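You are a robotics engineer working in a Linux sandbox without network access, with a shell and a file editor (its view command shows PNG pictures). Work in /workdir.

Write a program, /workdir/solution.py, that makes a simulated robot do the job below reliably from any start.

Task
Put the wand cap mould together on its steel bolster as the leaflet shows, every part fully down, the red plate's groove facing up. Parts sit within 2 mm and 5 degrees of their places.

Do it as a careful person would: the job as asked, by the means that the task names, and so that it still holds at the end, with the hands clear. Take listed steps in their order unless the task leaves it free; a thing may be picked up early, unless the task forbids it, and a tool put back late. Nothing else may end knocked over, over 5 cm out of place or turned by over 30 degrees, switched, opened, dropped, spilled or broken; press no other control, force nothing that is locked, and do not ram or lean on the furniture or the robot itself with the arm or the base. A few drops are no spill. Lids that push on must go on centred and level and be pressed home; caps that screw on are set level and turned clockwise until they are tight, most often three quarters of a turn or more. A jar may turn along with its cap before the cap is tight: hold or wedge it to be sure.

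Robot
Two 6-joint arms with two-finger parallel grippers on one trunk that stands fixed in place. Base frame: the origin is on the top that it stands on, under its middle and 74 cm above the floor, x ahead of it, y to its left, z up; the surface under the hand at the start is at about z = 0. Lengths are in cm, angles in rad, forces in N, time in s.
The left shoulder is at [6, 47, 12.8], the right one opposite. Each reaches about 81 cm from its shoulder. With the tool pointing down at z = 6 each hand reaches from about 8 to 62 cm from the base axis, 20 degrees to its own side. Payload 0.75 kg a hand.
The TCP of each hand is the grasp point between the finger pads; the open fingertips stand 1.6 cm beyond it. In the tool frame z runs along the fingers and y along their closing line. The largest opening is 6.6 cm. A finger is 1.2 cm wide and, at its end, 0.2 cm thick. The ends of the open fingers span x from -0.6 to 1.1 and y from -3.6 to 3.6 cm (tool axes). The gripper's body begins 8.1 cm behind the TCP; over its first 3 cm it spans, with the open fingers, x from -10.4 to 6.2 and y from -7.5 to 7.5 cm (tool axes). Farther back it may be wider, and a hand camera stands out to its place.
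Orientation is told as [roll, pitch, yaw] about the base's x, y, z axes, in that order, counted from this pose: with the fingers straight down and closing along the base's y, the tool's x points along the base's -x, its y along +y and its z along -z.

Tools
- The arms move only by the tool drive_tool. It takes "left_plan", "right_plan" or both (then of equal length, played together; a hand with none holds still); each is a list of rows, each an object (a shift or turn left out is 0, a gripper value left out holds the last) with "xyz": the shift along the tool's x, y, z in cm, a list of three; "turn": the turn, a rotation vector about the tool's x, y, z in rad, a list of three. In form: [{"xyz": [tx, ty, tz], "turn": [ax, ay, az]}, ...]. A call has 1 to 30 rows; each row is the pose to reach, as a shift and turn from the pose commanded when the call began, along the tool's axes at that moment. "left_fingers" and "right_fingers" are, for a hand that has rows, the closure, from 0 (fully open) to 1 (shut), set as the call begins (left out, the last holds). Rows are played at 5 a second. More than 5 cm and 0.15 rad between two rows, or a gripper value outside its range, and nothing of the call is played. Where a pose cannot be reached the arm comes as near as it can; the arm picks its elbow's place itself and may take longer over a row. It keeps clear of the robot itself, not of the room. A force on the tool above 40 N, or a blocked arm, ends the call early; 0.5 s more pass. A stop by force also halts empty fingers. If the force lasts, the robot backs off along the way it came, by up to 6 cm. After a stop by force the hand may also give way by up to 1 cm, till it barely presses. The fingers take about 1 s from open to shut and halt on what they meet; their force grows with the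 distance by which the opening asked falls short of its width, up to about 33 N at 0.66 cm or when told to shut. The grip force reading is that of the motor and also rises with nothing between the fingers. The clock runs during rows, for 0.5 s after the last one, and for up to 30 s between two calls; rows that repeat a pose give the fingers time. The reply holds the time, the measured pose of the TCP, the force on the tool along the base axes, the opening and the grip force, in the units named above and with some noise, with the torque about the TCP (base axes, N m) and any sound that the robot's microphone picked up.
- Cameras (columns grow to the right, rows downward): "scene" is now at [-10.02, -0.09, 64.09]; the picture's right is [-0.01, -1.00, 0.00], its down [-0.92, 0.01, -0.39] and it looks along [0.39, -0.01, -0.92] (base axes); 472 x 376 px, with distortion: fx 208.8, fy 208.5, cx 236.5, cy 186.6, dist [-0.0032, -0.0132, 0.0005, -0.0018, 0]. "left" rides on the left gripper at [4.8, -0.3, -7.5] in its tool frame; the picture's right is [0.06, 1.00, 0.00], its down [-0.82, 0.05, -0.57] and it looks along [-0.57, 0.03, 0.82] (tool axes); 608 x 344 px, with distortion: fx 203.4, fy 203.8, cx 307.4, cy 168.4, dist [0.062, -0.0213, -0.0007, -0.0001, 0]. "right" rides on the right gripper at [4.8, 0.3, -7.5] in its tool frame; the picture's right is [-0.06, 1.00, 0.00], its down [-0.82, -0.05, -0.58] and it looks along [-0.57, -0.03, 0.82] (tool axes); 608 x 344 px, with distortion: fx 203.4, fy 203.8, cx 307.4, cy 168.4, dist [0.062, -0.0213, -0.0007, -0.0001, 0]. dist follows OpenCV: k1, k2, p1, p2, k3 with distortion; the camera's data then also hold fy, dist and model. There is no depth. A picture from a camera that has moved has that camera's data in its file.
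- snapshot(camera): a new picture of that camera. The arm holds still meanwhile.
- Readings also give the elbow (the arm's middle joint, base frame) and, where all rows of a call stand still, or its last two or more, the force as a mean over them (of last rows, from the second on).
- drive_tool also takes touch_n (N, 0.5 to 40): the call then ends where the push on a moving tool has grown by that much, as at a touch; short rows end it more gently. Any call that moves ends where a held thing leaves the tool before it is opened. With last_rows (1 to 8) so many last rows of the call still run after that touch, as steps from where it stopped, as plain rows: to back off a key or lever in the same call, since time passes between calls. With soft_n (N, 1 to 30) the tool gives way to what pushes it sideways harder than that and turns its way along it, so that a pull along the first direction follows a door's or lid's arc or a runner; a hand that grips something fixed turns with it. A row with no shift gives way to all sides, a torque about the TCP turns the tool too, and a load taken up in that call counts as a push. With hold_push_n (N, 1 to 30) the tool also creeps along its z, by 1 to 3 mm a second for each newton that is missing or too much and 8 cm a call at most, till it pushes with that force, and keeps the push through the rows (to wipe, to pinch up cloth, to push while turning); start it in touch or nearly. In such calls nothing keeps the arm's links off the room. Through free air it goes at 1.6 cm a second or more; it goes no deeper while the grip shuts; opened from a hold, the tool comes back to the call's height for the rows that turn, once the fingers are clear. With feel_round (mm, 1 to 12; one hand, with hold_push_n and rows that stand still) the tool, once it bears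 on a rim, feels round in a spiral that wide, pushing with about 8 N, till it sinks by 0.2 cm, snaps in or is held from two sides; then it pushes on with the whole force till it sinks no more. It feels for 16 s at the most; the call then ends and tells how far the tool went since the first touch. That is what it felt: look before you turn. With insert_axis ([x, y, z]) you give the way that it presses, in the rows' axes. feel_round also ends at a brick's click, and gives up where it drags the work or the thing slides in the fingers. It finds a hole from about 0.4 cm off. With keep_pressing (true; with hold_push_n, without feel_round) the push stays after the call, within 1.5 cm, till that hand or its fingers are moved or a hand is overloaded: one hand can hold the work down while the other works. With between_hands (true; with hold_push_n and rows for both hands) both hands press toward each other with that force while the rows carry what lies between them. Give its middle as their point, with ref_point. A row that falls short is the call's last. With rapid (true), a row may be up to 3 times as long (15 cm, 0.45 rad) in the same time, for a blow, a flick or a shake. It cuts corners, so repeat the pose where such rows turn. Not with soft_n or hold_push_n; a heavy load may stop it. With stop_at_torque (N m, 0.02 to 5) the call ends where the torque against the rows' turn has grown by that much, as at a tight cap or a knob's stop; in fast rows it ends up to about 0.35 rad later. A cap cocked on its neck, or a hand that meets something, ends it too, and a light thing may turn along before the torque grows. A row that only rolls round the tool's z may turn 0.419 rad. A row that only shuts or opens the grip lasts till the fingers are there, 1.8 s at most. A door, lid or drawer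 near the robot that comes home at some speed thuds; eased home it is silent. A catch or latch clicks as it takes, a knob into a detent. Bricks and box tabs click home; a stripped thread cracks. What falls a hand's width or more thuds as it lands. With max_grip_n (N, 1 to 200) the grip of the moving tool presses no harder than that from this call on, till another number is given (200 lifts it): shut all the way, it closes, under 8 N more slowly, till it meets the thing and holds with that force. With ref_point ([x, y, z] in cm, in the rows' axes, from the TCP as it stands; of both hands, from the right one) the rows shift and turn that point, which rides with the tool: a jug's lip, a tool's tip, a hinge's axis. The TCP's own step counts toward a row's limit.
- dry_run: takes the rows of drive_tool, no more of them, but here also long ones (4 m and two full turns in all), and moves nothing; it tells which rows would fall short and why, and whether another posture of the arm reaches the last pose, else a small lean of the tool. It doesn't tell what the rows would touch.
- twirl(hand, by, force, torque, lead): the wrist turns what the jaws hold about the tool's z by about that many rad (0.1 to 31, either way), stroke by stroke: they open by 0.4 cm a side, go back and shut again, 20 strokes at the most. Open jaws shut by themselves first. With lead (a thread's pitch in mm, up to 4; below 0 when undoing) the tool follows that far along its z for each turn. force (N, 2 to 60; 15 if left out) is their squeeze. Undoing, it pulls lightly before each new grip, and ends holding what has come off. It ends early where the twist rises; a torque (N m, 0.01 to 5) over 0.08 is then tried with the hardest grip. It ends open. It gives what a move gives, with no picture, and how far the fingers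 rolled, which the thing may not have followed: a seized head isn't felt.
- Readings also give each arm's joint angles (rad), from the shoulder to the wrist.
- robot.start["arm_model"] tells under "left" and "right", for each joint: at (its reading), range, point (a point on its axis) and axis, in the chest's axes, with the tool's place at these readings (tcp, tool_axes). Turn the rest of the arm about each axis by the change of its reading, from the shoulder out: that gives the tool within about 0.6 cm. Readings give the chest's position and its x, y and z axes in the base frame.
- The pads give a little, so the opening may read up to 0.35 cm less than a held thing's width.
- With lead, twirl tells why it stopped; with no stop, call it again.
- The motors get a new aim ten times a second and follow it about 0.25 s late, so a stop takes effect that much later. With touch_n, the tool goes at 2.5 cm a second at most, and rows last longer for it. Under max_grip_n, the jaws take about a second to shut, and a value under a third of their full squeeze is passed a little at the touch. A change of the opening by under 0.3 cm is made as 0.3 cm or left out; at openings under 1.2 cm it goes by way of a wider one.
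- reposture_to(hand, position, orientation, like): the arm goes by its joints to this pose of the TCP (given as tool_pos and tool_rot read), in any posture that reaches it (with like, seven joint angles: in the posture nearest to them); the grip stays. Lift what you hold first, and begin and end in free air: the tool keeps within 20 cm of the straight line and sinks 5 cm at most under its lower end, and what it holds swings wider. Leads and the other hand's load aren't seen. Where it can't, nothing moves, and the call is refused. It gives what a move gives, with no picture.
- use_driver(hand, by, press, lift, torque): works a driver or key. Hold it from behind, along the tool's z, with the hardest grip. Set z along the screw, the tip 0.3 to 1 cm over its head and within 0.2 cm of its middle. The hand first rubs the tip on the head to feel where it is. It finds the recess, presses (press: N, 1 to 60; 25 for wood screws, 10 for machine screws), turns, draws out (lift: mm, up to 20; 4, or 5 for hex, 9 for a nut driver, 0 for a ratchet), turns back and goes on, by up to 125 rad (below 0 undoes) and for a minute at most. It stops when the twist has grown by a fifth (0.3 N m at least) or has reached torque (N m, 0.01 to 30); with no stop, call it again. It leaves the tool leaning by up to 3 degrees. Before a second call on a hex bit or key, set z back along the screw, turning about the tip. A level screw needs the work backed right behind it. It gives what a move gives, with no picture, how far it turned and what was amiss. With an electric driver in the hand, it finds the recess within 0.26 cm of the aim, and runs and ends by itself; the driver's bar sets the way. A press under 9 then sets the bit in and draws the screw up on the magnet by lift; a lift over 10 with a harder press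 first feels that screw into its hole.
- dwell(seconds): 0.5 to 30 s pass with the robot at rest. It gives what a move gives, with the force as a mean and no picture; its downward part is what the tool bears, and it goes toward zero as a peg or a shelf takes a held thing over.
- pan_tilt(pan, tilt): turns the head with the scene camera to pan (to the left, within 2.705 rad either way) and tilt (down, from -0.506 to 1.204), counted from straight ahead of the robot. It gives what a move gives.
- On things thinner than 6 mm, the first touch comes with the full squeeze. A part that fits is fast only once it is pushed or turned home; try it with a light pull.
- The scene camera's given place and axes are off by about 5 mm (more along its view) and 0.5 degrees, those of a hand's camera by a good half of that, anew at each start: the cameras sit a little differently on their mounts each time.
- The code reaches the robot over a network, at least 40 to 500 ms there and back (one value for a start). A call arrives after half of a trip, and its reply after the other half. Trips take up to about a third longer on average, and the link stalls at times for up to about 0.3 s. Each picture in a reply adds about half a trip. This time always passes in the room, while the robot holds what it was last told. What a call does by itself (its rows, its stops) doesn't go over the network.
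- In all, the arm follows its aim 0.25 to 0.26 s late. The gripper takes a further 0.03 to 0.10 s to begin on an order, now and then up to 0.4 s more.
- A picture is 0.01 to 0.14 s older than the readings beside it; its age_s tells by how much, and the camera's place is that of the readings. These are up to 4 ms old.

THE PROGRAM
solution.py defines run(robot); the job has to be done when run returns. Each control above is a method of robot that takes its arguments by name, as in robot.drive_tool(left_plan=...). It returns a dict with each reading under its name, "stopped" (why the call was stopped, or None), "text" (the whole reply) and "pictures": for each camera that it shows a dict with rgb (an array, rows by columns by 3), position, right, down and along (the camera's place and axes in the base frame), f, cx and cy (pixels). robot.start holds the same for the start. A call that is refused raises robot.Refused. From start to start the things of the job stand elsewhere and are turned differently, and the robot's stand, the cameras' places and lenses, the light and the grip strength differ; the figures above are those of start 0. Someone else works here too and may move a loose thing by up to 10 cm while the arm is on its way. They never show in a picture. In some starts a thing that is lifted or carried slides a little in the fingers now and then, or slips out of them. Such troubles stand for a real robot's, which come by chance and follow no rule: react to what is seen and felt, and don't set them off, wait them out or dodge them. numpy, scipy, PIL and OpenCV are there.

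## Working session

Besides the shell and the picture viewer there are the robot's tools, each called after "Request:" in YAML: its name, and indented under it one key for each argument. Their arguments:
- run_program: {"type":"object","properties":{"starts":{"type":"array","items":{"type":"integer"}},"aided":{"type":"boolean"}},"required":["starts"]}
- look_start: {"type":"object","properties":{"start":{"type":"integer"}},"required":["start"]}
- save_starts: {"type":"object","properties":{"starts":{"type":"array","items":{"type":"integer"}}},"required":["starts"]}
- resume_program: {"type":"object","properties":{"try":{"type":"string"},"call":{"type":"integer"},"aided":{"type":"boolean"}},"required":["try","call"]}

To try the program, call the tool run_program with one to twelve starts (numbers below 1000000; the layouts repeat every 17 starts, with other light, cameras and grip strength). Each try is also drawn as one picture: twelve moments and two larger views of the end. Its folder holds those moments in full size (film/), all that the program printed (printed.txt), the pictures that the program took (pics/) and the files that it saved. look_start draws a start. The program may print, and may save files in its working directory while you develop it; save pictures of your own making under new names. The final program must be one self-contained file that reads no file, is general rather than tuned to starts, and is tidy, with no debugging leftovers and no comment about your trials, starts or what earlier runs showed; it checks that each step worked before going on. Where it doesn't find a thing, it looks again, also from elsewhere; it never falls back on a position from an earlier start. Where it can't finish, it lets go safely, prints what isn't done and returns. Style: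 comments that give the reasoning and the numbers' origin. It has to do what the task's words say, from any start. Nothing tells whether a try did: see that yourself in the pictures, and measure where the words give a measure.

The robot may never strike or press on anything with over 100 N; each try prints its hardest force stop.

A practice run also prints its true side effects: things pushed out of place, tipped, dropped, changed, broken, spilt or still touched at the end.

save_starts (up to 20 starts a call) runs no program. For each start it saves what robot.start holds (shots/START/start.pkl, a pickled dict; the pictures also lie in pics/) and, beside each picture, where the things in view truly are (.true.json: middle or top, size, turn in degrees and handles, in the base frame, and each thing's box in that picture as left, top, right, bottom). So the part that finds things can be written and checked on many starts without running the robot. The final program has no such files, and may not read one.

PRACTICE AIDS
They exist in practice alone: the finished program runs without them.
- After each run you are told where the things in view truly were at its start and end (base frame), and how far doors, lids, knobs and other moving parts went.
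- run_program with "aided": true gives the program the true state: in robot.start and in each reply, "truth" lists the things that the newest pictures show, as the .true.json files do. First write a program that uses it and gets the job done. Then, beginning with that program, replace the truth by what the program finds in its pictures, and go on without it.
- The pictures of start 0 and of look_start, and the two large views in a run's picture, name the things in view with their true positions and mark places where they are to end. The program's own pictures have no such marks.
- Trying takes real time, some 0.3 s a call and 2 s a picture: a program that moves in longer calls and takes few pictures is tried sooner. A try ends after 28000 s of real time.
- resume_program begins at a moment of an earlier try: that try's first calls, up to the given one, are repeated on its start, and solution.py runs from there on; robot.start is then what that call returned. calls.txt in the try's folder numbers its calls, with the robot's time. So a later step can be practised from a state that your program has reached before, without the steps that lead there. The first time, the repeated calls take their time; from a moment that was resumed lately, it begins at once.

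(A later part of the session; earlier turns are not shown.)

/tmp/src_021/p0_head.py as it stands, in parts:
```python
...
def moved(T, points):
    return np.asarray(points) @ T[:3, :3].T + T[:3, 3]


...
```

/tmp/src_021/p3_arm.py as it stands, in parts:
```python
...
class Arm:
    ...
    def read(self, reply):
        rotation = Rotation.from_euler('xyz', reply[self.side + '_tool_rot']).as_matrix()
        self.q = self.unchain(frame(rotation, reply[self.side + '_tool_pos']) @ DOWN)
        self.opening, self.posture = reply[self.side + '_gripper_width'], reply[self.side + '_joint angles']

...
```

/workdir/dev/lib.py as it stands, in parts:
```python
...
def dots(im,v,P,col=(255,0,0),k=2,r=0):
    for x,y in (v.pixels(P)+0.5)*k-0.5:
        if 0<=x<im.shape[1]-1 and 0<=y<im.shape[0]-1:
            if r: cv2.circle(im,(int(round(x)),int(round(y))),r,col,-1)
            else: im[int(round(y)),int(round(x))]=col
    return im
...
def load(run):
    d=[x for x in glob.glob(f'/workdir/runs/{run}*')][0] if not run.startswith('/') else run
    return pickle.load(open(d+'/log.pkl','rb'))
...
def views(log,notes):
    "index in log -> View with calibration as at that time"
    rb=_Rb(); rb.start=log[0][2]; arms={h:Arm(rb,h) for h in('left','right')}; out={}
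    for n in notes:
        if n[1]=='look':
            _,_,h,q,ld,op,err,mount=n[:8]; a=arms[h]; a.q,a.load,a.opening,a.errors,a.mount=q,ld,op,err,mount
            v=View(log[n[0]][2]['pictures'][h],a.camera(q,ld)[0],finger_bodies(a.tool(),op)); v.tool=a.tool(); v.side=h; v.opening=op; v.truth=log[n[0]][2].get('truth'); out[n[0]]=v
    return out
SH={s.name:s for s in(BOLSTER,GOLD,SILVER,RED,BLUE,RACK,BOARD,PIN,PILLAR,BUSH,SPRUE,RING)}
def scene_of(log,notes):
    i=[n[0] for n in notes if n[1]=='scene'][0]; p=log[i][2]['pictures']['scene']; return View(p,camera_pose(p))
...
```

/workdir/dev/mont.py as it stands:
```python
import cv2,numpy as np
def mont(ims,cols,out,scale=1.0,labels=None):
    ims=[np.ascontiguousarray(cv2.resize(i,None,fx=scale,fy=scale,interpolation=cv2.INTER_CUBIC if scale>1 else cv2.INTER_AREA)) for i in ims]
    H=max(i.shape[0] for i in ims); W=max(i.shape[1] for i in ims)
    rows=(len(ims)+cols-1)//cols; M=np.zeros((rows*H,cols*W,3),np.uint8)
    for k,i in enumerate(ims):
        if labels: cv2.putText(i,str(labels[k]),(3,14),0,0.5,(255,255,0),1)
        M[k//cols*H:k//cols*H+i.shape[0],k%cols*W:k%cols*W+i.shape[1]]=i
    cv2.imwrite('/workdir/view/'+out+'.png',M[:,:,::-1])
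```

View /workdir/view/a.png

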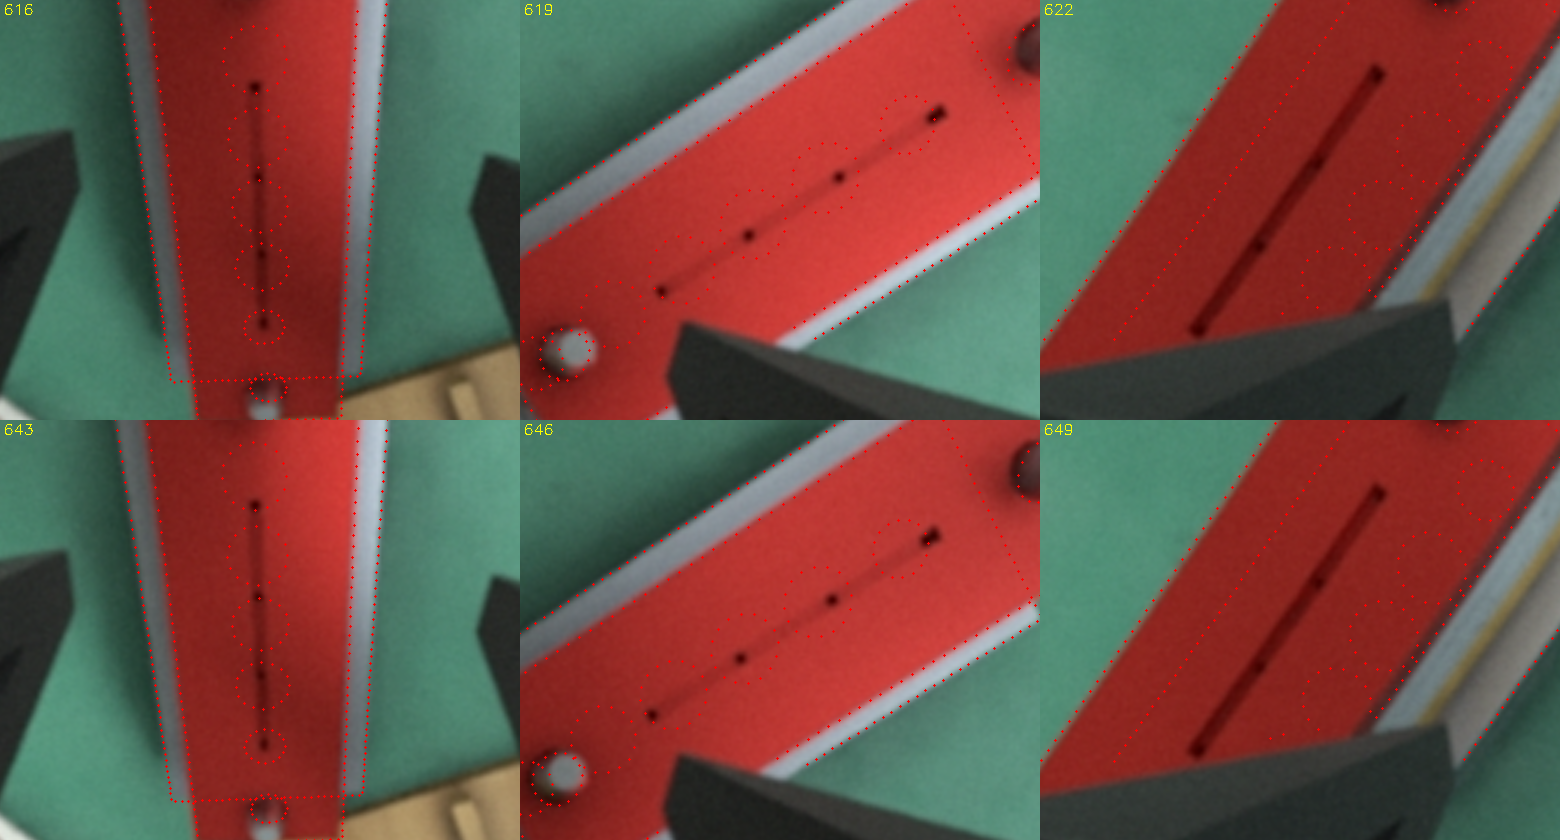

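```bash
cd /workdir && OMP_NUM_THREADS=1 python dev/show.py 021_start54 790 830 | cut -c1-190; python - <<'E'
import pickle,numpy as np
log,notes=pickle.load(open('/workdir/runs/021_start54/log.pkl','rb'))
for i in range(806,len(log)):
    k,a,r=log[i]
    if 'left_ft_force' in r: print(i,k,r['left_tool_pos'],r['left_ft_force'],r['left_joint angles'][:3])
E
OMP_NUM_THREADS=1 python dev/show.py 021_start62 | cut -c1-190;  OMP_NUM_THREADS=1 python - <<'E'
exec(open('/workdir/dev/lib.py').read())
log,notes=load('021_start62'); V=views(log,notes); ims=[]
for i,v in V.items():
    im=v.rgb.copy()
    for n in notes:
        if n[0]==i and n[1]=='fit': dots(im,v,moved(n[4],SH[n[3]].outline[:,:3]),(255,0,0),1)
    ims.append(im)
v=scene_of(log,notes); im=v.rgb.copy()
for n in notes:
    if n[1]=='scan' and n[2] in SH: dots(im,v,moved(n[4],SH[n[2]].outline[:,:3]),(255,0,0),1)
ims.append(cv2.resize(im,(608,344))); mont(ims,3,'a',0.85,[str(i) for i in V]+['scene'])
E
```

```text
792 fit grip red plate @[13.05 30.03  4.51]t0 0.76 [-0.04  0.01 -0.04  0.22  0.25  0.14]
792 lower [0.05 0.03 4.51] 0
793 lower [-0.05  0.02  3.65] 0.03
794 lower [0.14 0.05 2.67] -0.07
795 lower [-0.1  -0.05  1.77] -0.01
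796 lower [-0.11  0.01  0.96] -0.02
797 lower [-0.01  0.02  0.56] -0.02
798 lower [ 0.01 -0.01  0.4 ] 0.01
799 lower [0.02 0.01 0.27] -0.00
800 lower [0.05 0.01 0.23] 0.07
801 lower [0.04 0.01 0.2 ] 0.10
802 lower [0.03 0.01 0.2 ] 0.12
803 lower [0.03 0.   0.21] 0.13
804 lower [0.03 0.   0.21] 0.12
805 lower [0.04 0.   0.2 ] 0.10
806 lower [0.03 0.01 0.19] 0.11
807 lower [0.   0.   0.21] 0
808 lower [ 0.07 -0.13  0.2 ] 0.09
809 lower [ 0.04 -0.14  0.2 ] 0.04
810 lower [ 0.04 -0.14  0.2 ] 0.03
811 lower [ 0.05 -0.14  0.2 ] 0.05
812 lower [ 0.07 -0.14  0.2 ] 0.04
813 lower [ 0.07 -0.14  0.2 ] 0.09
814 lower [ 0.08 -0.14  0.2 ] 0.09
815 lower [ 0.08 -0.14  0.2 ] 0.09
816 lower [ 0.08 -0.13  0.2 ] 0.09
817 lower [ 0.08 -0.13  0.2 ] 0.09
818 lower [ 0.1  -0.11  0.2 ] 0.09
819 lower [ 0.09 -0.12  0.2 ] 0.09
820 lower [ 0.09 -0.12  0.19] 0.08
821 lower [ 0.09 -0.12  0.2 ] 0.10
822 lower [ 0.09 -0.1   0.2 ] 0.09
807 drive_tool {'stopped': 'stopped in row 2 (left hand): the force on the tool passed its limit at 46 N (the readings are from after the stop); the commanded pose is now the measured one'}
823 drive_tool {'stopped': 'stopped in row 3 (left hand): the force on the tool passed its limit at 49 N (the readings are from after the stop); the commanded pose is now the measured one'}
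806 drive_tool [13.25, 31.07, 1.63] [1.8, 8.5, 27.9] [1.072, -0.213, 0.0]
807 drive_tool [13.26, 31.05, 1.65] [-1.0, 0.8, 0.1] [1.079, -0.215, 0.0]
808 drive_tool [13.32, 30.93, 1.64] [-2.0, 6.8, 20.1] [1.079, -0.215, 0.0]
809 drive_tool [13.29, 30.92, 1.64] [1.7, 5.0, 16.7] [1.084, -0.215, 0.0]
810 drive_tool [13.29, 30.92, 1.63] [-1.8, 1.0, 15.5] [1.072, -0.213, 0.0]
811 drive_tool [13.3, 30.92, 1.64] [-1.4, 7.4, 15.2] [1.079, -0.213, 0.0]
812 drive_tool [13.32, 30.92, 1.64] [-1.2, -2.5, 14.0] [1.077, -0.213, 0.0]
813 drive_tool [13.32, 30.92, 1.64] [-4.0, -1.7, 12.4] [1.077, -0.213, 0.0]
814 drive_tool [13.33, 30.92, 1.64] [0.5, -1.0, 16.2] [1.077, -0.213, 0.0]
815 drive_tool [13.33, 30.92, 1.64] [-0.1, -5.3, 18.6] [1.077, -0.213, 0.0]
816 drive_tool [13.33, 30.93, 1.64] [1.6, -0.5, 21.4] [1.079, -0.213, 0.0]
817 drive_tool [13.33, 30.93, 1.64] [1.4, 0.1, 20.9] [1.079, -0.213, 0.0]
818 drive_tool [13.35, 30.94, 1.64] [5.0, -3.0, 24.9] [1.079, -0.213, 0.0]
819 drive_tool [13.34, 30.94, 1.64] [6.4, 1.3, 33.7] [1.079, -0.213, 0.0]
820 drive_tool [13.34, 30.94, 1.63] [7.2, -0.8, 33.3] [1.079, -0.213, 0.0]
821 drive_tool [13.34, 30.94, 1.64] [4.0, 5.8, 30.3] [1.079, -0.213, 0.0]
822 drive_tool [13.34, 30.95, 1.64] [9.6, 2.9, 34.9] [1.079, -0.213, 0.0]
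823 drive_tool [13.32, 30.91, 1.63] [-1.2, 0.2, 1.3] [1.079, -0.213, 0.0]
9 scene
9 scan leaflet 1.26 @[57.64 -4.73 13.53]t59
9 scan rack 1.52 @[ 34.5 -34.    0. ]t0
9 scan bolster 1.54 @[30.  -7.5  0. ]t0
9 scan red plate 1.47 @[35.5 35.5  0.8]t0
9 scan gold plate 1.32 @[35.5 27.   0.8]t0
9 scan blue plate 1.51 @[35.5 18.   0.8]t0
9 scan silver plate 1.26 @[36.   9.5  0.8]t0
9 scan board 1.06 @[36.  22.5  0. ]t0
13 fit cal bolster @[29.41 -6.74 -0.62]t3 0.97 [-0.93 -0.49 -0.62 -0.88  3.32  1.24]
16 fit cal bolster @[30.51 -8.5  -0.07]t0 0.94 [-0.05  0.34 -0.07  0.4  -0.    0.13]
20 fit cal bolster @[29.92 -8.19 -0.09]t1 0.84 [-0.19 -0.22 -0.09  0.96  0.05  0.16]
23 fit cal bolster @[30.   -8.09  0.05]t1 0.81 [-0.29 -0.13  0.05  1.    0.27  0.24]
27 fit cal bolster @[29.92 -8.33  0.09]t1 0.85 [-0.05 -0.23  0.09  0.65 -0.51 -0.02]
```

View /workdir/view/a.png

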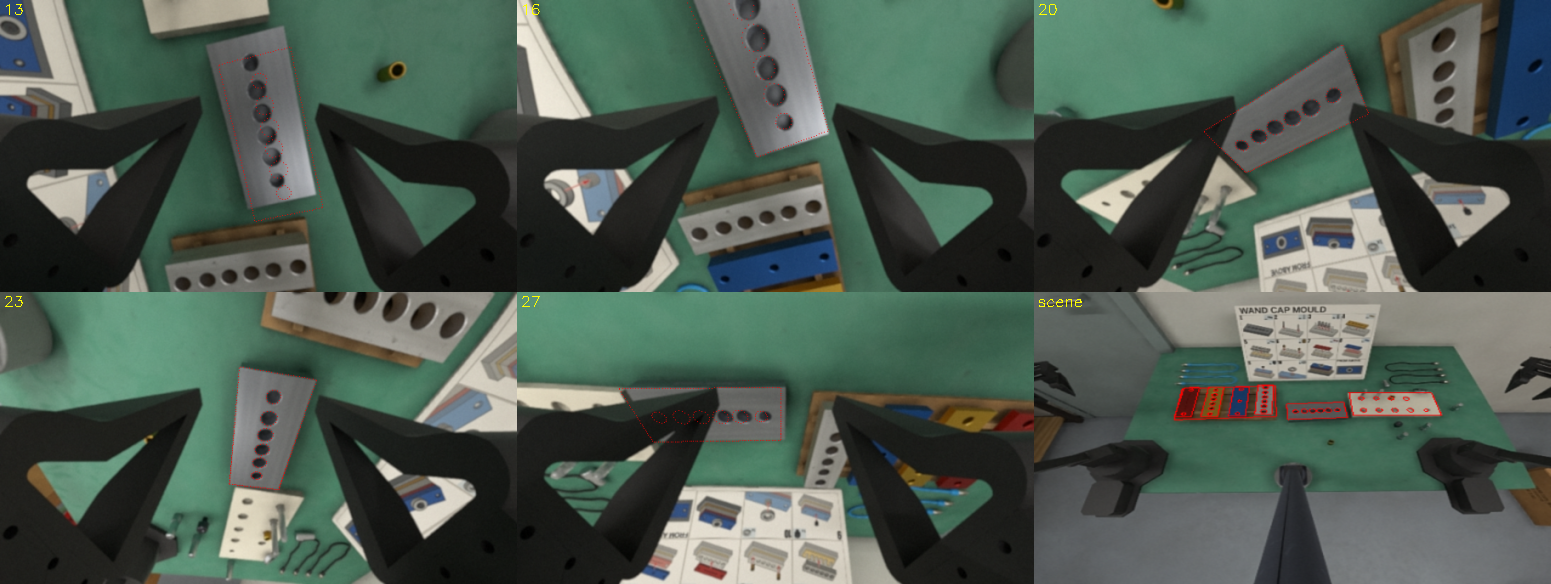

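```bash
cd /workdir && OMP_NUM_THREADS=1 python dev/show.py 021_start58 290 2000 -lower -cal -mould -scan | grep -v "scene" | awk '{k=$1" "$2" "$3" "$4; if ($2=="guess") {g++; if (last==$1) next; last=$1; if (g%3) next}; print}' | cut -c1-150 | head -120
```

```text
294 fit pre core pin @[ 30.57 -29.62   0.61]t0 0.54 [-0.35 -0.08  0.07 -0.    0.27 -0.19] 1.01
301 reached [-0.    0.   -0.12]
302 fit pre core pin @[ 30.74 -29.55   0.55]t0 0.72 [ 0.17  0.07 -0.06 -0.15  0.14 -4.72] 0.85
306 reached [-0.01 -0.06 -0.04]
307 shut core pin 1.50
312 fit grip core pin @[25.28 -9.49  4.81]t0 0.91 [-0.09 -0.    0.07  0.1   0.08  0.02]
324 fit grip core pin @[33.27 -4.36  0.64]t0 0.85 [-0.03  0.    0.05  0.02 -0.06  0.  ]
324 lowered core pin -0.08 0.10 [1.5999999999999999] @[ 0.05  0.   -0.13]t0
331 fit seat core pin @[33.17 -4.32  0.73]t1 0.77 [-0.01  0.02 -0.07 -1.36 -0.11  0.  ] 0.93
331 plan core pin right @[ 14.86 -25.33  -0.02]t0 @[0.5  0.32 4.09]t168
335 fit pre core pin @[ 14.76 -25.37  -0.02]t0 0.74 [-0.1  -0.04 -0.   -0.13  0.08 -0.21] 0.83
342 reached [0.04 0.03 0.05]
343 fit pre core pin @[ 14.78 -25.34  -0.03]t0 0.81 [ 0.02  0.03 -0.01  0.03  0.18  0.23] 0.91
344 shut core pin 1.47
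347 trouble the right arm was stopped: stopped in row 13 (right hand): the held thing left the tool; the commanded pose is now the measured one
365 guess core pin @[ 22.91 -17.14   1.13]t94 0.74 0.70
385 guess core pin @[ 22.91 -17.14   1.13]t94 0.74 1.14
394 guess core pin @[ 22.91 -17.14   1.13]t94 0.74 1.14
421 guess core pin @[27.7  13.58  0.01]t0 0.76 1.04
433 guess core pin @[27.7  13.58  0.01]t0 0.76 1.04
436 guess core pin @[27.7  13.58  0.01]t0 0.77 1.04
439 trouble the core pin cannot be gripped as it lies
455 guess core pin @[27.68 13.43  0.8 ]t0 0.65 0.41
468 guess core pin @[27.69 15.27  0.81]t0 0.62 0.89
483 guess core pin @[27.69 15.27  0.81]t0 0.62 0.89
490 plan core pin right @[ 22.58 -17.39   1.09]t95 @[-0.9   0.    2.88]t90
495 fit pre core pin @[ 22.55 -17.38   1.15]t95 0.49 [-0.06 -0.   -0.04 -0.7   0.01 -0.06] 0.50
495 trouble the core pin is not where it was
499 guess core pin @[ 26.85 -17.99   1.12]t95 0.67 0.00
508 guess core pin @[32.56 -6.92  2.39]t0 0.56 0.62
525 guess core pin @[32.56 -6.92  2.39]t0 0.56 0.62
558 guess core pin @[ 22.66 -17.34   1.1 ]t95 0.66 0.88
568 guess core pin @[ 22.66 -17.34   1.1 ]t95 0.66 0.95
578 guess core pin @[ 22.66 -17.34   1.1 ]t95 0.65 1.00
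590 guess core pin @[ 22.66 -17.34   1.1 ]t95 0.67 1.00
597 guess core pin @[ 22.66 -17.34   1.1 ]t95 0.69 1.00
604 guess core pin @[ 22.66 -17.34   1.1 ]t95 0.71 1.00
614 guess core pin @[28.89 15.34  2.73]t94 0.75 1.60
620 trouble no core pin is to be found
630 guess core pin @[27.47 13.53  0.02]t0 0.55 0.00
639 guess core pin @[27.47 13.53  0.02]t0 0.55 0.00
651 guess core pin @[27.47 13.53  0.02]t0 0.55 0.00
666 guess core pin @[38.33 14.16  3.79]t0 0.56 1.02
669 guess core pin @[27.51 13.6   0.01]t0 0.83 1.04
669 trouble the core pin cannot be gripped as it lies
696 guess core pin @[31.82 15.11  1.58]t0 0.66 0.84
703 trouble the core pin cannot be gripped as it lies
714 guess core pin @[39.85 15.5   1.95]t94 0.58 0.00
730 guess core pin @[31.52 -1.22  2.39]t0 0.60 0.88
763 guess core pin @[ 22.45 -17.47   1.1 ]t94 0.69 1.11
776 guess core pin @[ 22.45 -17.47   1.1 ]t94 0.69 1.11
791 guess core pin @[ 22.45 -17.47   1.1 ]t94 0.69 1.11
829 trouble no core pin is to be found
870 guess core pin @[27.83 15.2   2.77]t94 0.78 0.95
870 plan core pin left @[27.83 15.2   2.77]t94 @[-0.96 -0.    3.04]t100
875 fit pre core pin @[27.17 15.5   2.76]t94 0.39 [-0.01  0.69  0.21 -3.68  0.   -0.29] 0.39
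875 trouble the core pin is not where it was
885 plan core pin left @[28.74 15.18  2.74]t94 @[-0.9  -0.    2.88]t90
888 fit pre core pin @[29.25 15.18  2.73]t94 0.47 [ 0.   -0.51  0.02 -2.43 -0.   -0.19] 0.47
888 trouble the core pin is not where it was
892 guess core pin @[38.93 16.05  3.8 ]t0 0.57 0.00
898 guess core pin @[28.86 15.17  2.75]t94 0.87 0.52
898 plan core pin left @[28.86 15.17  2.75]t94 @[-0.9  -0.    2.88]t90
901 fit pre core pin @[28.59 15.91  2.78]t94 0.56 [-0.09  0.29  0.73 -2.08 -0.01 -0.16] 0.56
901 trouble no grip takes the core pin where it has to go
347 drive_tool {'stopped': 'stopped in row 13 (right hand): the held thing left the tool; the commanded pose is now the measured one'}
```

```bash
cd /workdir && wc -l src/*.py && cat src/p0_head.py src/p1_shapes.py
```

```text
    86 src/p0_head.py
   238 src/p1_shapes.py
   266 src/p2_vision.py
   273 src/p3_arm.py
    51 src/p4_world.py
   189 src/p5_plan.py
   331 src/p6_find.py
   550 src/p7_job.py
  1984 total
"""Assembles the wand cap mould on its bolster, in the order of the leaflet.

The arms' own readings are off by up to 1 cm and 6 degrees, while the parts fit within half a
millimetre.  So the program measures with the cameras: it fits the known shapes of the things to
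the edges in its pictures, learns each arm's errors from these fits, and before every insertion
finds both the held part and its seat in one picture.  Lengths are in cm, angles in rad.
"""
import itertools
import math
from functools import cached_property

import cv2
import numpy as np
from scipy.spatial import ConvexHull
from scipy.spatial.transform import Rotation

DEG = math.pi / 180


class Trouble(Exception):
    """A step did not work out; the caller looks again and decides how to go on."""


class NoWay(Trouble):
    """No clear way was found for an arm, which therefore has not moved."""


# ----------------------------------------------------------------------------------------------
# Rigid motions, as 4 x 4 matrices
# ----------------------------------------------------------------------------------------------

def frame(rotation, position=(0, 0, 0)):
    T = np.eye(4)
    T[:3, :3], T[:3, 3] = rotation, position
    return T


def shift(x=0.0, y=0.0, z=0.0):
    return frame(np.eye(3), (x, y, z))


def turn(axis, angle):
    i, j = {'x': (1, 2), 'y': (2, 0), 'z': (0, 1)}[axis]
    T = np.eye(4)
    T[i, i] = T[j, j] = math.cos(angle)
    T[j, i], T[i, j] = math.sin(angle), -math.sin(angle)
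    return T


def lying_at(x, y, z, yaw):
    return shift(x, y, z) @ turn('z', yaw)


def inverse(T):
    return frame(T[:3, :3].T, -T[:3, :3].T @ T[:3, 3])


def moved(T, points):
    return np.asarray(points) @ T[:3, :3].T + T[:3, 3]


def motion(step):
    """The motion of a 6-vector: a shift, then a rotation vector."""
    return frame(cv2.Rodrigues(np.array(step[3:], float))[0], step[:3])


def step_of(T):
    return np.r_[T[:3, 3], Rotation.from_matrix(T[:3, :3]).as_rotvec()]


def yaw_of(T):
    return math.atan2(T[1, 0], T[0, 0])


def tilt_of(T):
    return math.acos(np.clip(T[2, 2], -1, 1))


def length(v):
    return float(np.linalg.norm(v))


def unit(v):
    return v / (np.linalg.norm(v, axis=-1, keepdims=True) + 1e-12)


# ----------------------------------------------------------------------------------------------
# Shapes.  Each has its origin in the middle of its underside and z up, as it sits in the mould.
# The sizes were measured in close-up pictures of the hand cameras.
# ----------------------------------------------------------------------------------------------

class Solid:
    """A convex body, for telling what hides an edge and how near the hand comes to a thing."""

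    def __init__(self, corners):
        self.corners = np.array(corners, float)
        self.hull = ConvexHull(self.corners)
        self.planes = np.unique(self.hull.equations.round(5), axis=0)
        self.middle = self.corners.mean(0)
        self.radius = np.linalg.norm(self.corners - self.middle, axis=1).max()

    def heights(self, points):
        return points @ self.planes[:, :3].T + self.planes[:, 3]

    def distance(self, points):
        return self.heights(points).max(-1)

    def hides(self, eye, points, margin):
        """Which of the rays from the eye to the points pass through the body, grown by margin."""
        a, b = self.heights(eye) - margin, self.heights(points) - margin
        t = a / (a - b + 1e-12)
        enter = np.where(a > 0, np.where(b > 0, 2, t), 0).max(1)
        leave = np.where((a <= 0) & (b > 0), t, 1).min(1)
        return enter < leave

    def skin(self, pitch):
        """Points on the surface, about pitch apart."""
        points = [self.corners]
        for a, b, c in self.corners[self.hull.simplices]:
            n = int(max(length(a - b), length(b - c), length(c - a)) / pitch * 1.5) + 1
            points.append([(a * i + b * j + c * (n - i - j)) / n
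                           for i in range(n + 1) for j in range(n + 1 - i)])
        points = np.vstack(points)
        cells = np.unique(np.round(points / pitch), axis=0, return_index=True)[1]
        return np.vstack([self.corners, points[cells]])


def block(xs, ys, zs):
    return Solid(list(itertools.product(xs, ys, zs)))


def drum(profile):
    angles = np.arange(16) * math.pi / 8
    return Solid([(r * math.cos(a), r * math.sin(a), z) for r, z in profile for a in angles])


def line(a, b, pitch=0.3):
    """Edge points as rows of position and direction."""
    a, b = np.array(a, float), np.array(b, float)
    n = max(2, round(length(b - a) / pitch))
    return np.c_[a + np.outer((np.arange(n) + 0.5) / n, b - a), np.tile(unit(b - a), (n, 1))]


def circle(x, y, z, r, n=24):
    c, s = np.cos(np.arange(n) * 2 * math.pi / n), np.sin(np.arange(n) * 2 * math.pi / n)
    return np.c_[x + r * c, y + r * s, np.full(n, z), -s, c, np.zeros(n)]


class Slab:
    """A plate or block with holes (x, y, radius of the visible rim, its depth under the top)."""
    round, sunk = False, 0.0

    def __init__(self, name, tone, size, holes=(), mass=0.0, hold=0.0, rails=()):
        self.name, self.tone, self.mass, self.hold = name, tone, mass, hold
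        x, y, self.height = size[0] / 2, size[1] / 2, size[2]
        self.width = size[1]
        self.solids = [block((-x, x), (-y, y), (0, self.height))] + [block((-x, x), ys, (0, RAIL_TOP)) for ys in rails]
        self.skin = self.solids[0].skin(0.9)
        self.parts = [(self, np.eye(4), [])]        # all edges lie in the top, so it hides none of them
        corners = [(-x, -y, self.height), (x, -y, self.height), (x, y, self.height), (-x, y, self.height)]
        self.outline = np.vstack([line(corners[i - 1], corners[i]) for i in range(4)]
                                 + [circle(u, v, self.height - d, r, 16) for u, v, r, d in holes])
        round_about = np.array([(u, v) for u in (-1, -0.6, -0.2, 0.2, 0.6, 1) for v in (-1, -0.5, 0, 0.5, 1)
                                if max(abs(u), abs(v)) == 1])
        self.face, self.outer = (np.c_[round_about * (x + d, y + d), np.full(len(round_about), self.height)] for d in (-0.8, 0.9))

    def edges(self, eye):
        return self.outline


class Turned:
    """A turned part: its outer profile as convex pieces of (radius, height), and its sharp rims.
    A rounded shoulder shows only where it forms the outline.  face is a radius at which its top
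    shows its tone; tilts are the ways in which it can rest, in degrees; plain is how well the
    edges of a picture usually agree with its own."""
    round = True

    def __init__(self, name, tone, pieces, rims, face, tilts, plain, mass, hold, shoulder=None, sunk=0.0):
        self.name, self.tone, self.plain, self.mass, self.hold, self.sunk = name, tone, plain, mass, hold, sunk
        self.width = 2 * max(r for r, z in pieces[-1])
        self.height = pieces[-1][-1][1]
        self.radius = max(r for piece in pieces for r, z in piece)
        self.solids = [drum(piece) for piece in pieces]
        self.skin = np.vstack([solid.skin(0.6) for solid in self.solids])
        self.parts = [(self, np.eye(4), [(solid, np.eye(4)) for solid in self.solids])]
        self.rims = np.vstack([circle(0, 0, z, r, 20 + 4 * round(3 * r)) for r, z in rims])
        self.shoulder = circle(0, 0, shoulder[1], shoulder[0], 32) if shoulder else np.zeros((0, 6))
        self.walls = [(r0, z0, z1) for piece in pieces for (r0, z0), (r1, z1) in zip(piece, piece[1:]) if r0 == r1]
        self.face = circle(0, 0, self.height, face, 12)[:, :3]
        self.rests = [list(self.attitudes(tilt * DEG)) for tilt in tilts]

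    def attitudes(self, tilt):
        """Poses at this tilt, in all directions, with the middle over the origin and the lowest
        point at z = 0; each with that lowest point."""
        pose = turn('y', tilt) @ shift(z=-self.height / 2)
        corners = moved(pose, np.vstack([solid.corners for solid in self.solids]))
        foot = corners[corners[:, 2] < corners[:, 2].min() + 0.1].mean(0)
        count = 1 + int(math.sin(tilt) * max(16, 4.5 * self.height))
        for yaw in np.arange(count) * 2 * math.pi / count:
            lift = lying_at(0, 0, -corners[:, 2].min(), yaw)
            yield lift @ pose, moved(lift, foot)

    def edges(self, eye):
        """The rims, and the lines along which the walls turn away from the eye."""
        rim = self.shoulder[:, :2]
        found, away = [self.rims, self.shoulder[((eye[:2] - rim) * rim).sum(1) < 0]], math.hypot(eye[0], eye[1])
        for r, z0, z1 in self.walls:
            if away > 1.3 * r:
                pitch = 0.15 * length(eye) / away       # foreshortened walls get fewer points
                for side in (-1, 1):
                    a = math.atan2(eye[1], eye[0]) + side * math.acos(r / away)
                    x, y = r * math.cos(a), r * math.sin(a)
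                    found.append(line((x, y, z0), (x, y, z1), pitch))
        return np.vstack(found)


class Stack:
    """Shapes that are fitted as one: parts lists each with its place and with what may hide it."""

    def __init__(self, placed):
        self.parts = [(shape, place, [(solid, where) for other, where in placed for solid in other.solids
                                      if where is not place or shape.round]) for shape, place in placed]


POSTS, CORES = (-6.8, 6.8), (-3.9, -1.3, 1.3, 3.9)      # the holes along the mould's middle line
POCKETS = [(x, y) for y in (3.0, -3.6) for x in (-10.8, -5.6, -0.4, 4.8)]
POCKET_FLOOR, RAIL_TOP = 0.6, 1.6                       # in the rack, and on the plates' board


def row(xs, radius, depth=0.1):
    return [(x, 0, radius, depth) for x in xs]


# A tone is a surface's brightness, red against green and blue against green, as logarithms and
# less those of the mat; so taken, they hardly change with the light or the camera.
STEEL, BRASS, BLACK = (0.35, 0.42, 0.14), (-0.1, 0.6, -0.5), (-0.55, 0.36, 0.2)
BOLSTER = Slab('bolster', (0.1, 0.43, 0.18), (19, 8.4, 2.4), row(POSTS, 0.85) + row(CORES, 1.05))
GOLD = Slab('gold plate', (-0.1, 0.68, -0.83), (16.6, 5.4, 1.0), row(POSTS, 0.66) + row(CORES, 0.84), 0.2, 0.95)
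SILVER = Slab('silver plate', STEEL, (16.6, 5.4, 2.2), row(POSTS, 0.98, 0) + row(CORES, 0.87), 0.4, 1.4)
RED = Slab('red plate', (-0.7, 1.62, 0.03), (16.6, 5.4, 1.0), row(POSTS, 0.66), 0.2, 0.95)
BLUE = Slab('blue plate', (-0.42, -0.26, 0.69), (16.6, 5.4, 1.4), row(POSTS, 0.66) + row([0], 0.57), 0.3, 1.05)
RACK = Slab('rack', (0.68, 0.48, 0.09), (29, 13, 1.4),
            [(x, y, 1.06 if y < 0 else 0.95, 0) for x, y in POCKETS] + [(10.1, -3.6, 0.62, 0)])
BOARD = Slab('board', (0.0, 0.8, -0.25), (33, 18, 0.8), rails=[(-5.9, -4.9), (4.9, 5.9)])
LEAFLET = Slab('leaflet', (0.6, 0.47, 0.12), (42, 29.7, 0.3))
PIN = Turned('core pin', STEEL, [[(1, 0), (1, 1.55)], [(0.8, 1.55), (0.8, 4.3), (0.62, 4.5)]],
             [(1, 0.05), (1, 1.55), (0.8, 1.56), (0.8, 4.3), (0.62, 4.5)], 0.35, (0, 94.5), 0.6, 0.08, 3.3)
PILLAR = Turned('guide pillar', STEEL, [[(0.8, 0), (0.8, 1.45)], [(0.6, 1.45), (0.6, 6.5), (0.39, 7)]],
                [(0.8, 0.05), (0.8, 1.45), (0.6, 1.46), (0.39, 7)], 0.2, (0, 92.3), 0.56, 0.07, 5.3, shoulder=(0.6, 6.5))
BUSH = Turned('guide bush', BRASS, [[(0.85, 0), (0.85, 2.14)]],
              [(0.63, 0.01), (0.85, 0.05), (0.85, 2.13), (0.63, 2.13)], 0.74, (0, 90), 0.76, 0.02, 1.8, sunk=2.2)
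SPRUE = Turned('sprue bush', BLACK, [[(0.5, 0), (0.5, 1.3)], [(1.18, 1.3), (1.18, 2.75)]],
               [(0.5, 0.01), (1.18, 1.3), (1.18, 2.73)], 0.85, (0, 90, 180), 0.8, 0.06, 2.25, sunk=1.3)
RING = Turned('locating ring', STEEL, [[(2.36, 0), (2.36, 1.17)]],
              [(2.36, 0.05), (2.35, 1.15), (1.24, 1.15)], 1.8, (0, 16, 32), 0.76, 0.1, 1.0)
KIT = {PILLAR: 2, PIN: 4, GOLD: 1, SILVER: 1, BUSH: 2, RED: 1, BLUE: 1, SPRUE: 1, RING: 1}


class Thing:
    """One thing in the room, with its pose in the base frame; sure once a hand camera has seen it."""

    def __init__(self, shape, pose, sure=True):
        self.shape, self.pose, self.sure = shape, pose, sure

    def middle(self):
        return moved(self.pose, (0, 0, self.shape.height / 2))

    def bodies(self):
        return [(solid, self.pose) for solid in self.shape.solids]


# The gripper in the tool frame, from the robot's description and from pictures of the fingers.
# A finger's y counts outward from its pad.
OPEN = 6.6
TIP = 1.6
PINCH = np.array([0.42, 0, 0.9])        # the middle of the pads' last 1.5 cm, where things are held
FINGER_TIP = [(0.98, 0.02, 1.6), (-0.11, 0.02, 1.68), (0.96, 0.23, 1.44), (-0.11, 0.23, 1.68),
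              (1.95, 0.55, -3.6), (1.95, 2.39, -3.53), (-1.84, 0.5, -3.17), (-1.84, 2.39, -3.2)]
FINGER_ROOT = [(x, y, z) for y in (0.65, 2.8) for x, z in
               ((1.95, -3.6), (2.6, -4.3), (2.9, -5.2), (2.2, -8.1), (-2.7, -8.1), (-2.6, -5.33), (-1.84, -3.2))]
FINGERS = {side: [Solid(np.array(piece) * (1, side, 1)) for piece in (FINGER_TIP, FINGER_ROOT)] for side in (-1, 1)}
PALM = [block((-2.9, 2.4), (-7.5, 7.5), (-11, -8.1)),           # the fingers' rail
        block((2.4, 6.3), (-2.3, 2.3), (-11, -7.2)),            # the hand camera
        block((-10.4, -2.9), (-2.4, 2.4), (-14, -8.3)),         # the housing opposite to it
        block((-3.5, 3.5), (-3.5, 3.5), (-24, -11))]            # the hand, up to the wrist
FINGER_SKIN = np.vstack([FINGERS[1][0].skin(0.35), FINGERS[1][1].skin(0.8)])
PALM_SKIN = np.vstack([solid.skin(1.1) for solid in PALM])


class FingerEdges:
    """The edges of the open fingers that stand out against the table in the hand's own camera."""
    LINES = [((0.99, 0.29, 1.29), (1.75, 1.96, -2.54)), ((0.43, 0.02, 1.68), (-0.01, 0.02, 1.68)),
             ((-0.2, 0.04, 1.44), (-1.84, 0.5, -3.17)), ((-1.84, 0.5, -3.17), (-2.51, 0.68, -5.11))]

    def __init__(self):
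        self.parts = [(self, np.eye(4), [])]

    def edges(self, eye):
        ends = np.array(self.LINES) + (0, OPEN / 2, 0)
        return np.vstack([line(*(pair * (1, side, 1)), 0.15) for pair in ends for side in (-1, 1)])


def finger_bodies(tool, opening):
    return [(solid, tool @ shift(y=side * opening / 2)) for side in FINGERS for solid in FINGERS[side]]


def finger_skin(opening):
    one = FINGER_SKIN + (0, opening / 2, 0)
    return np.vstack([one, one * (1, -1, 1)])


def clearance(points, bodies):
    """The least distance from the points to the bodies, counted up to 5 cm."""
    least = 5.0
    low, high = points.min(0), points.max(0)
    for solid, pose in bodies:
        middle = moved(pose, solid.middle)
        if length(middle - np.clip(middle, low, high)) - solid.radius < least:
            near = points[((points - middle) ** 2).sum(1) < (solid.radius + max(least, 0)) ** 2]
            if len(near):
                least = min(least, solid.distance(moved(inverse(pose), near)).min())
    return least
```

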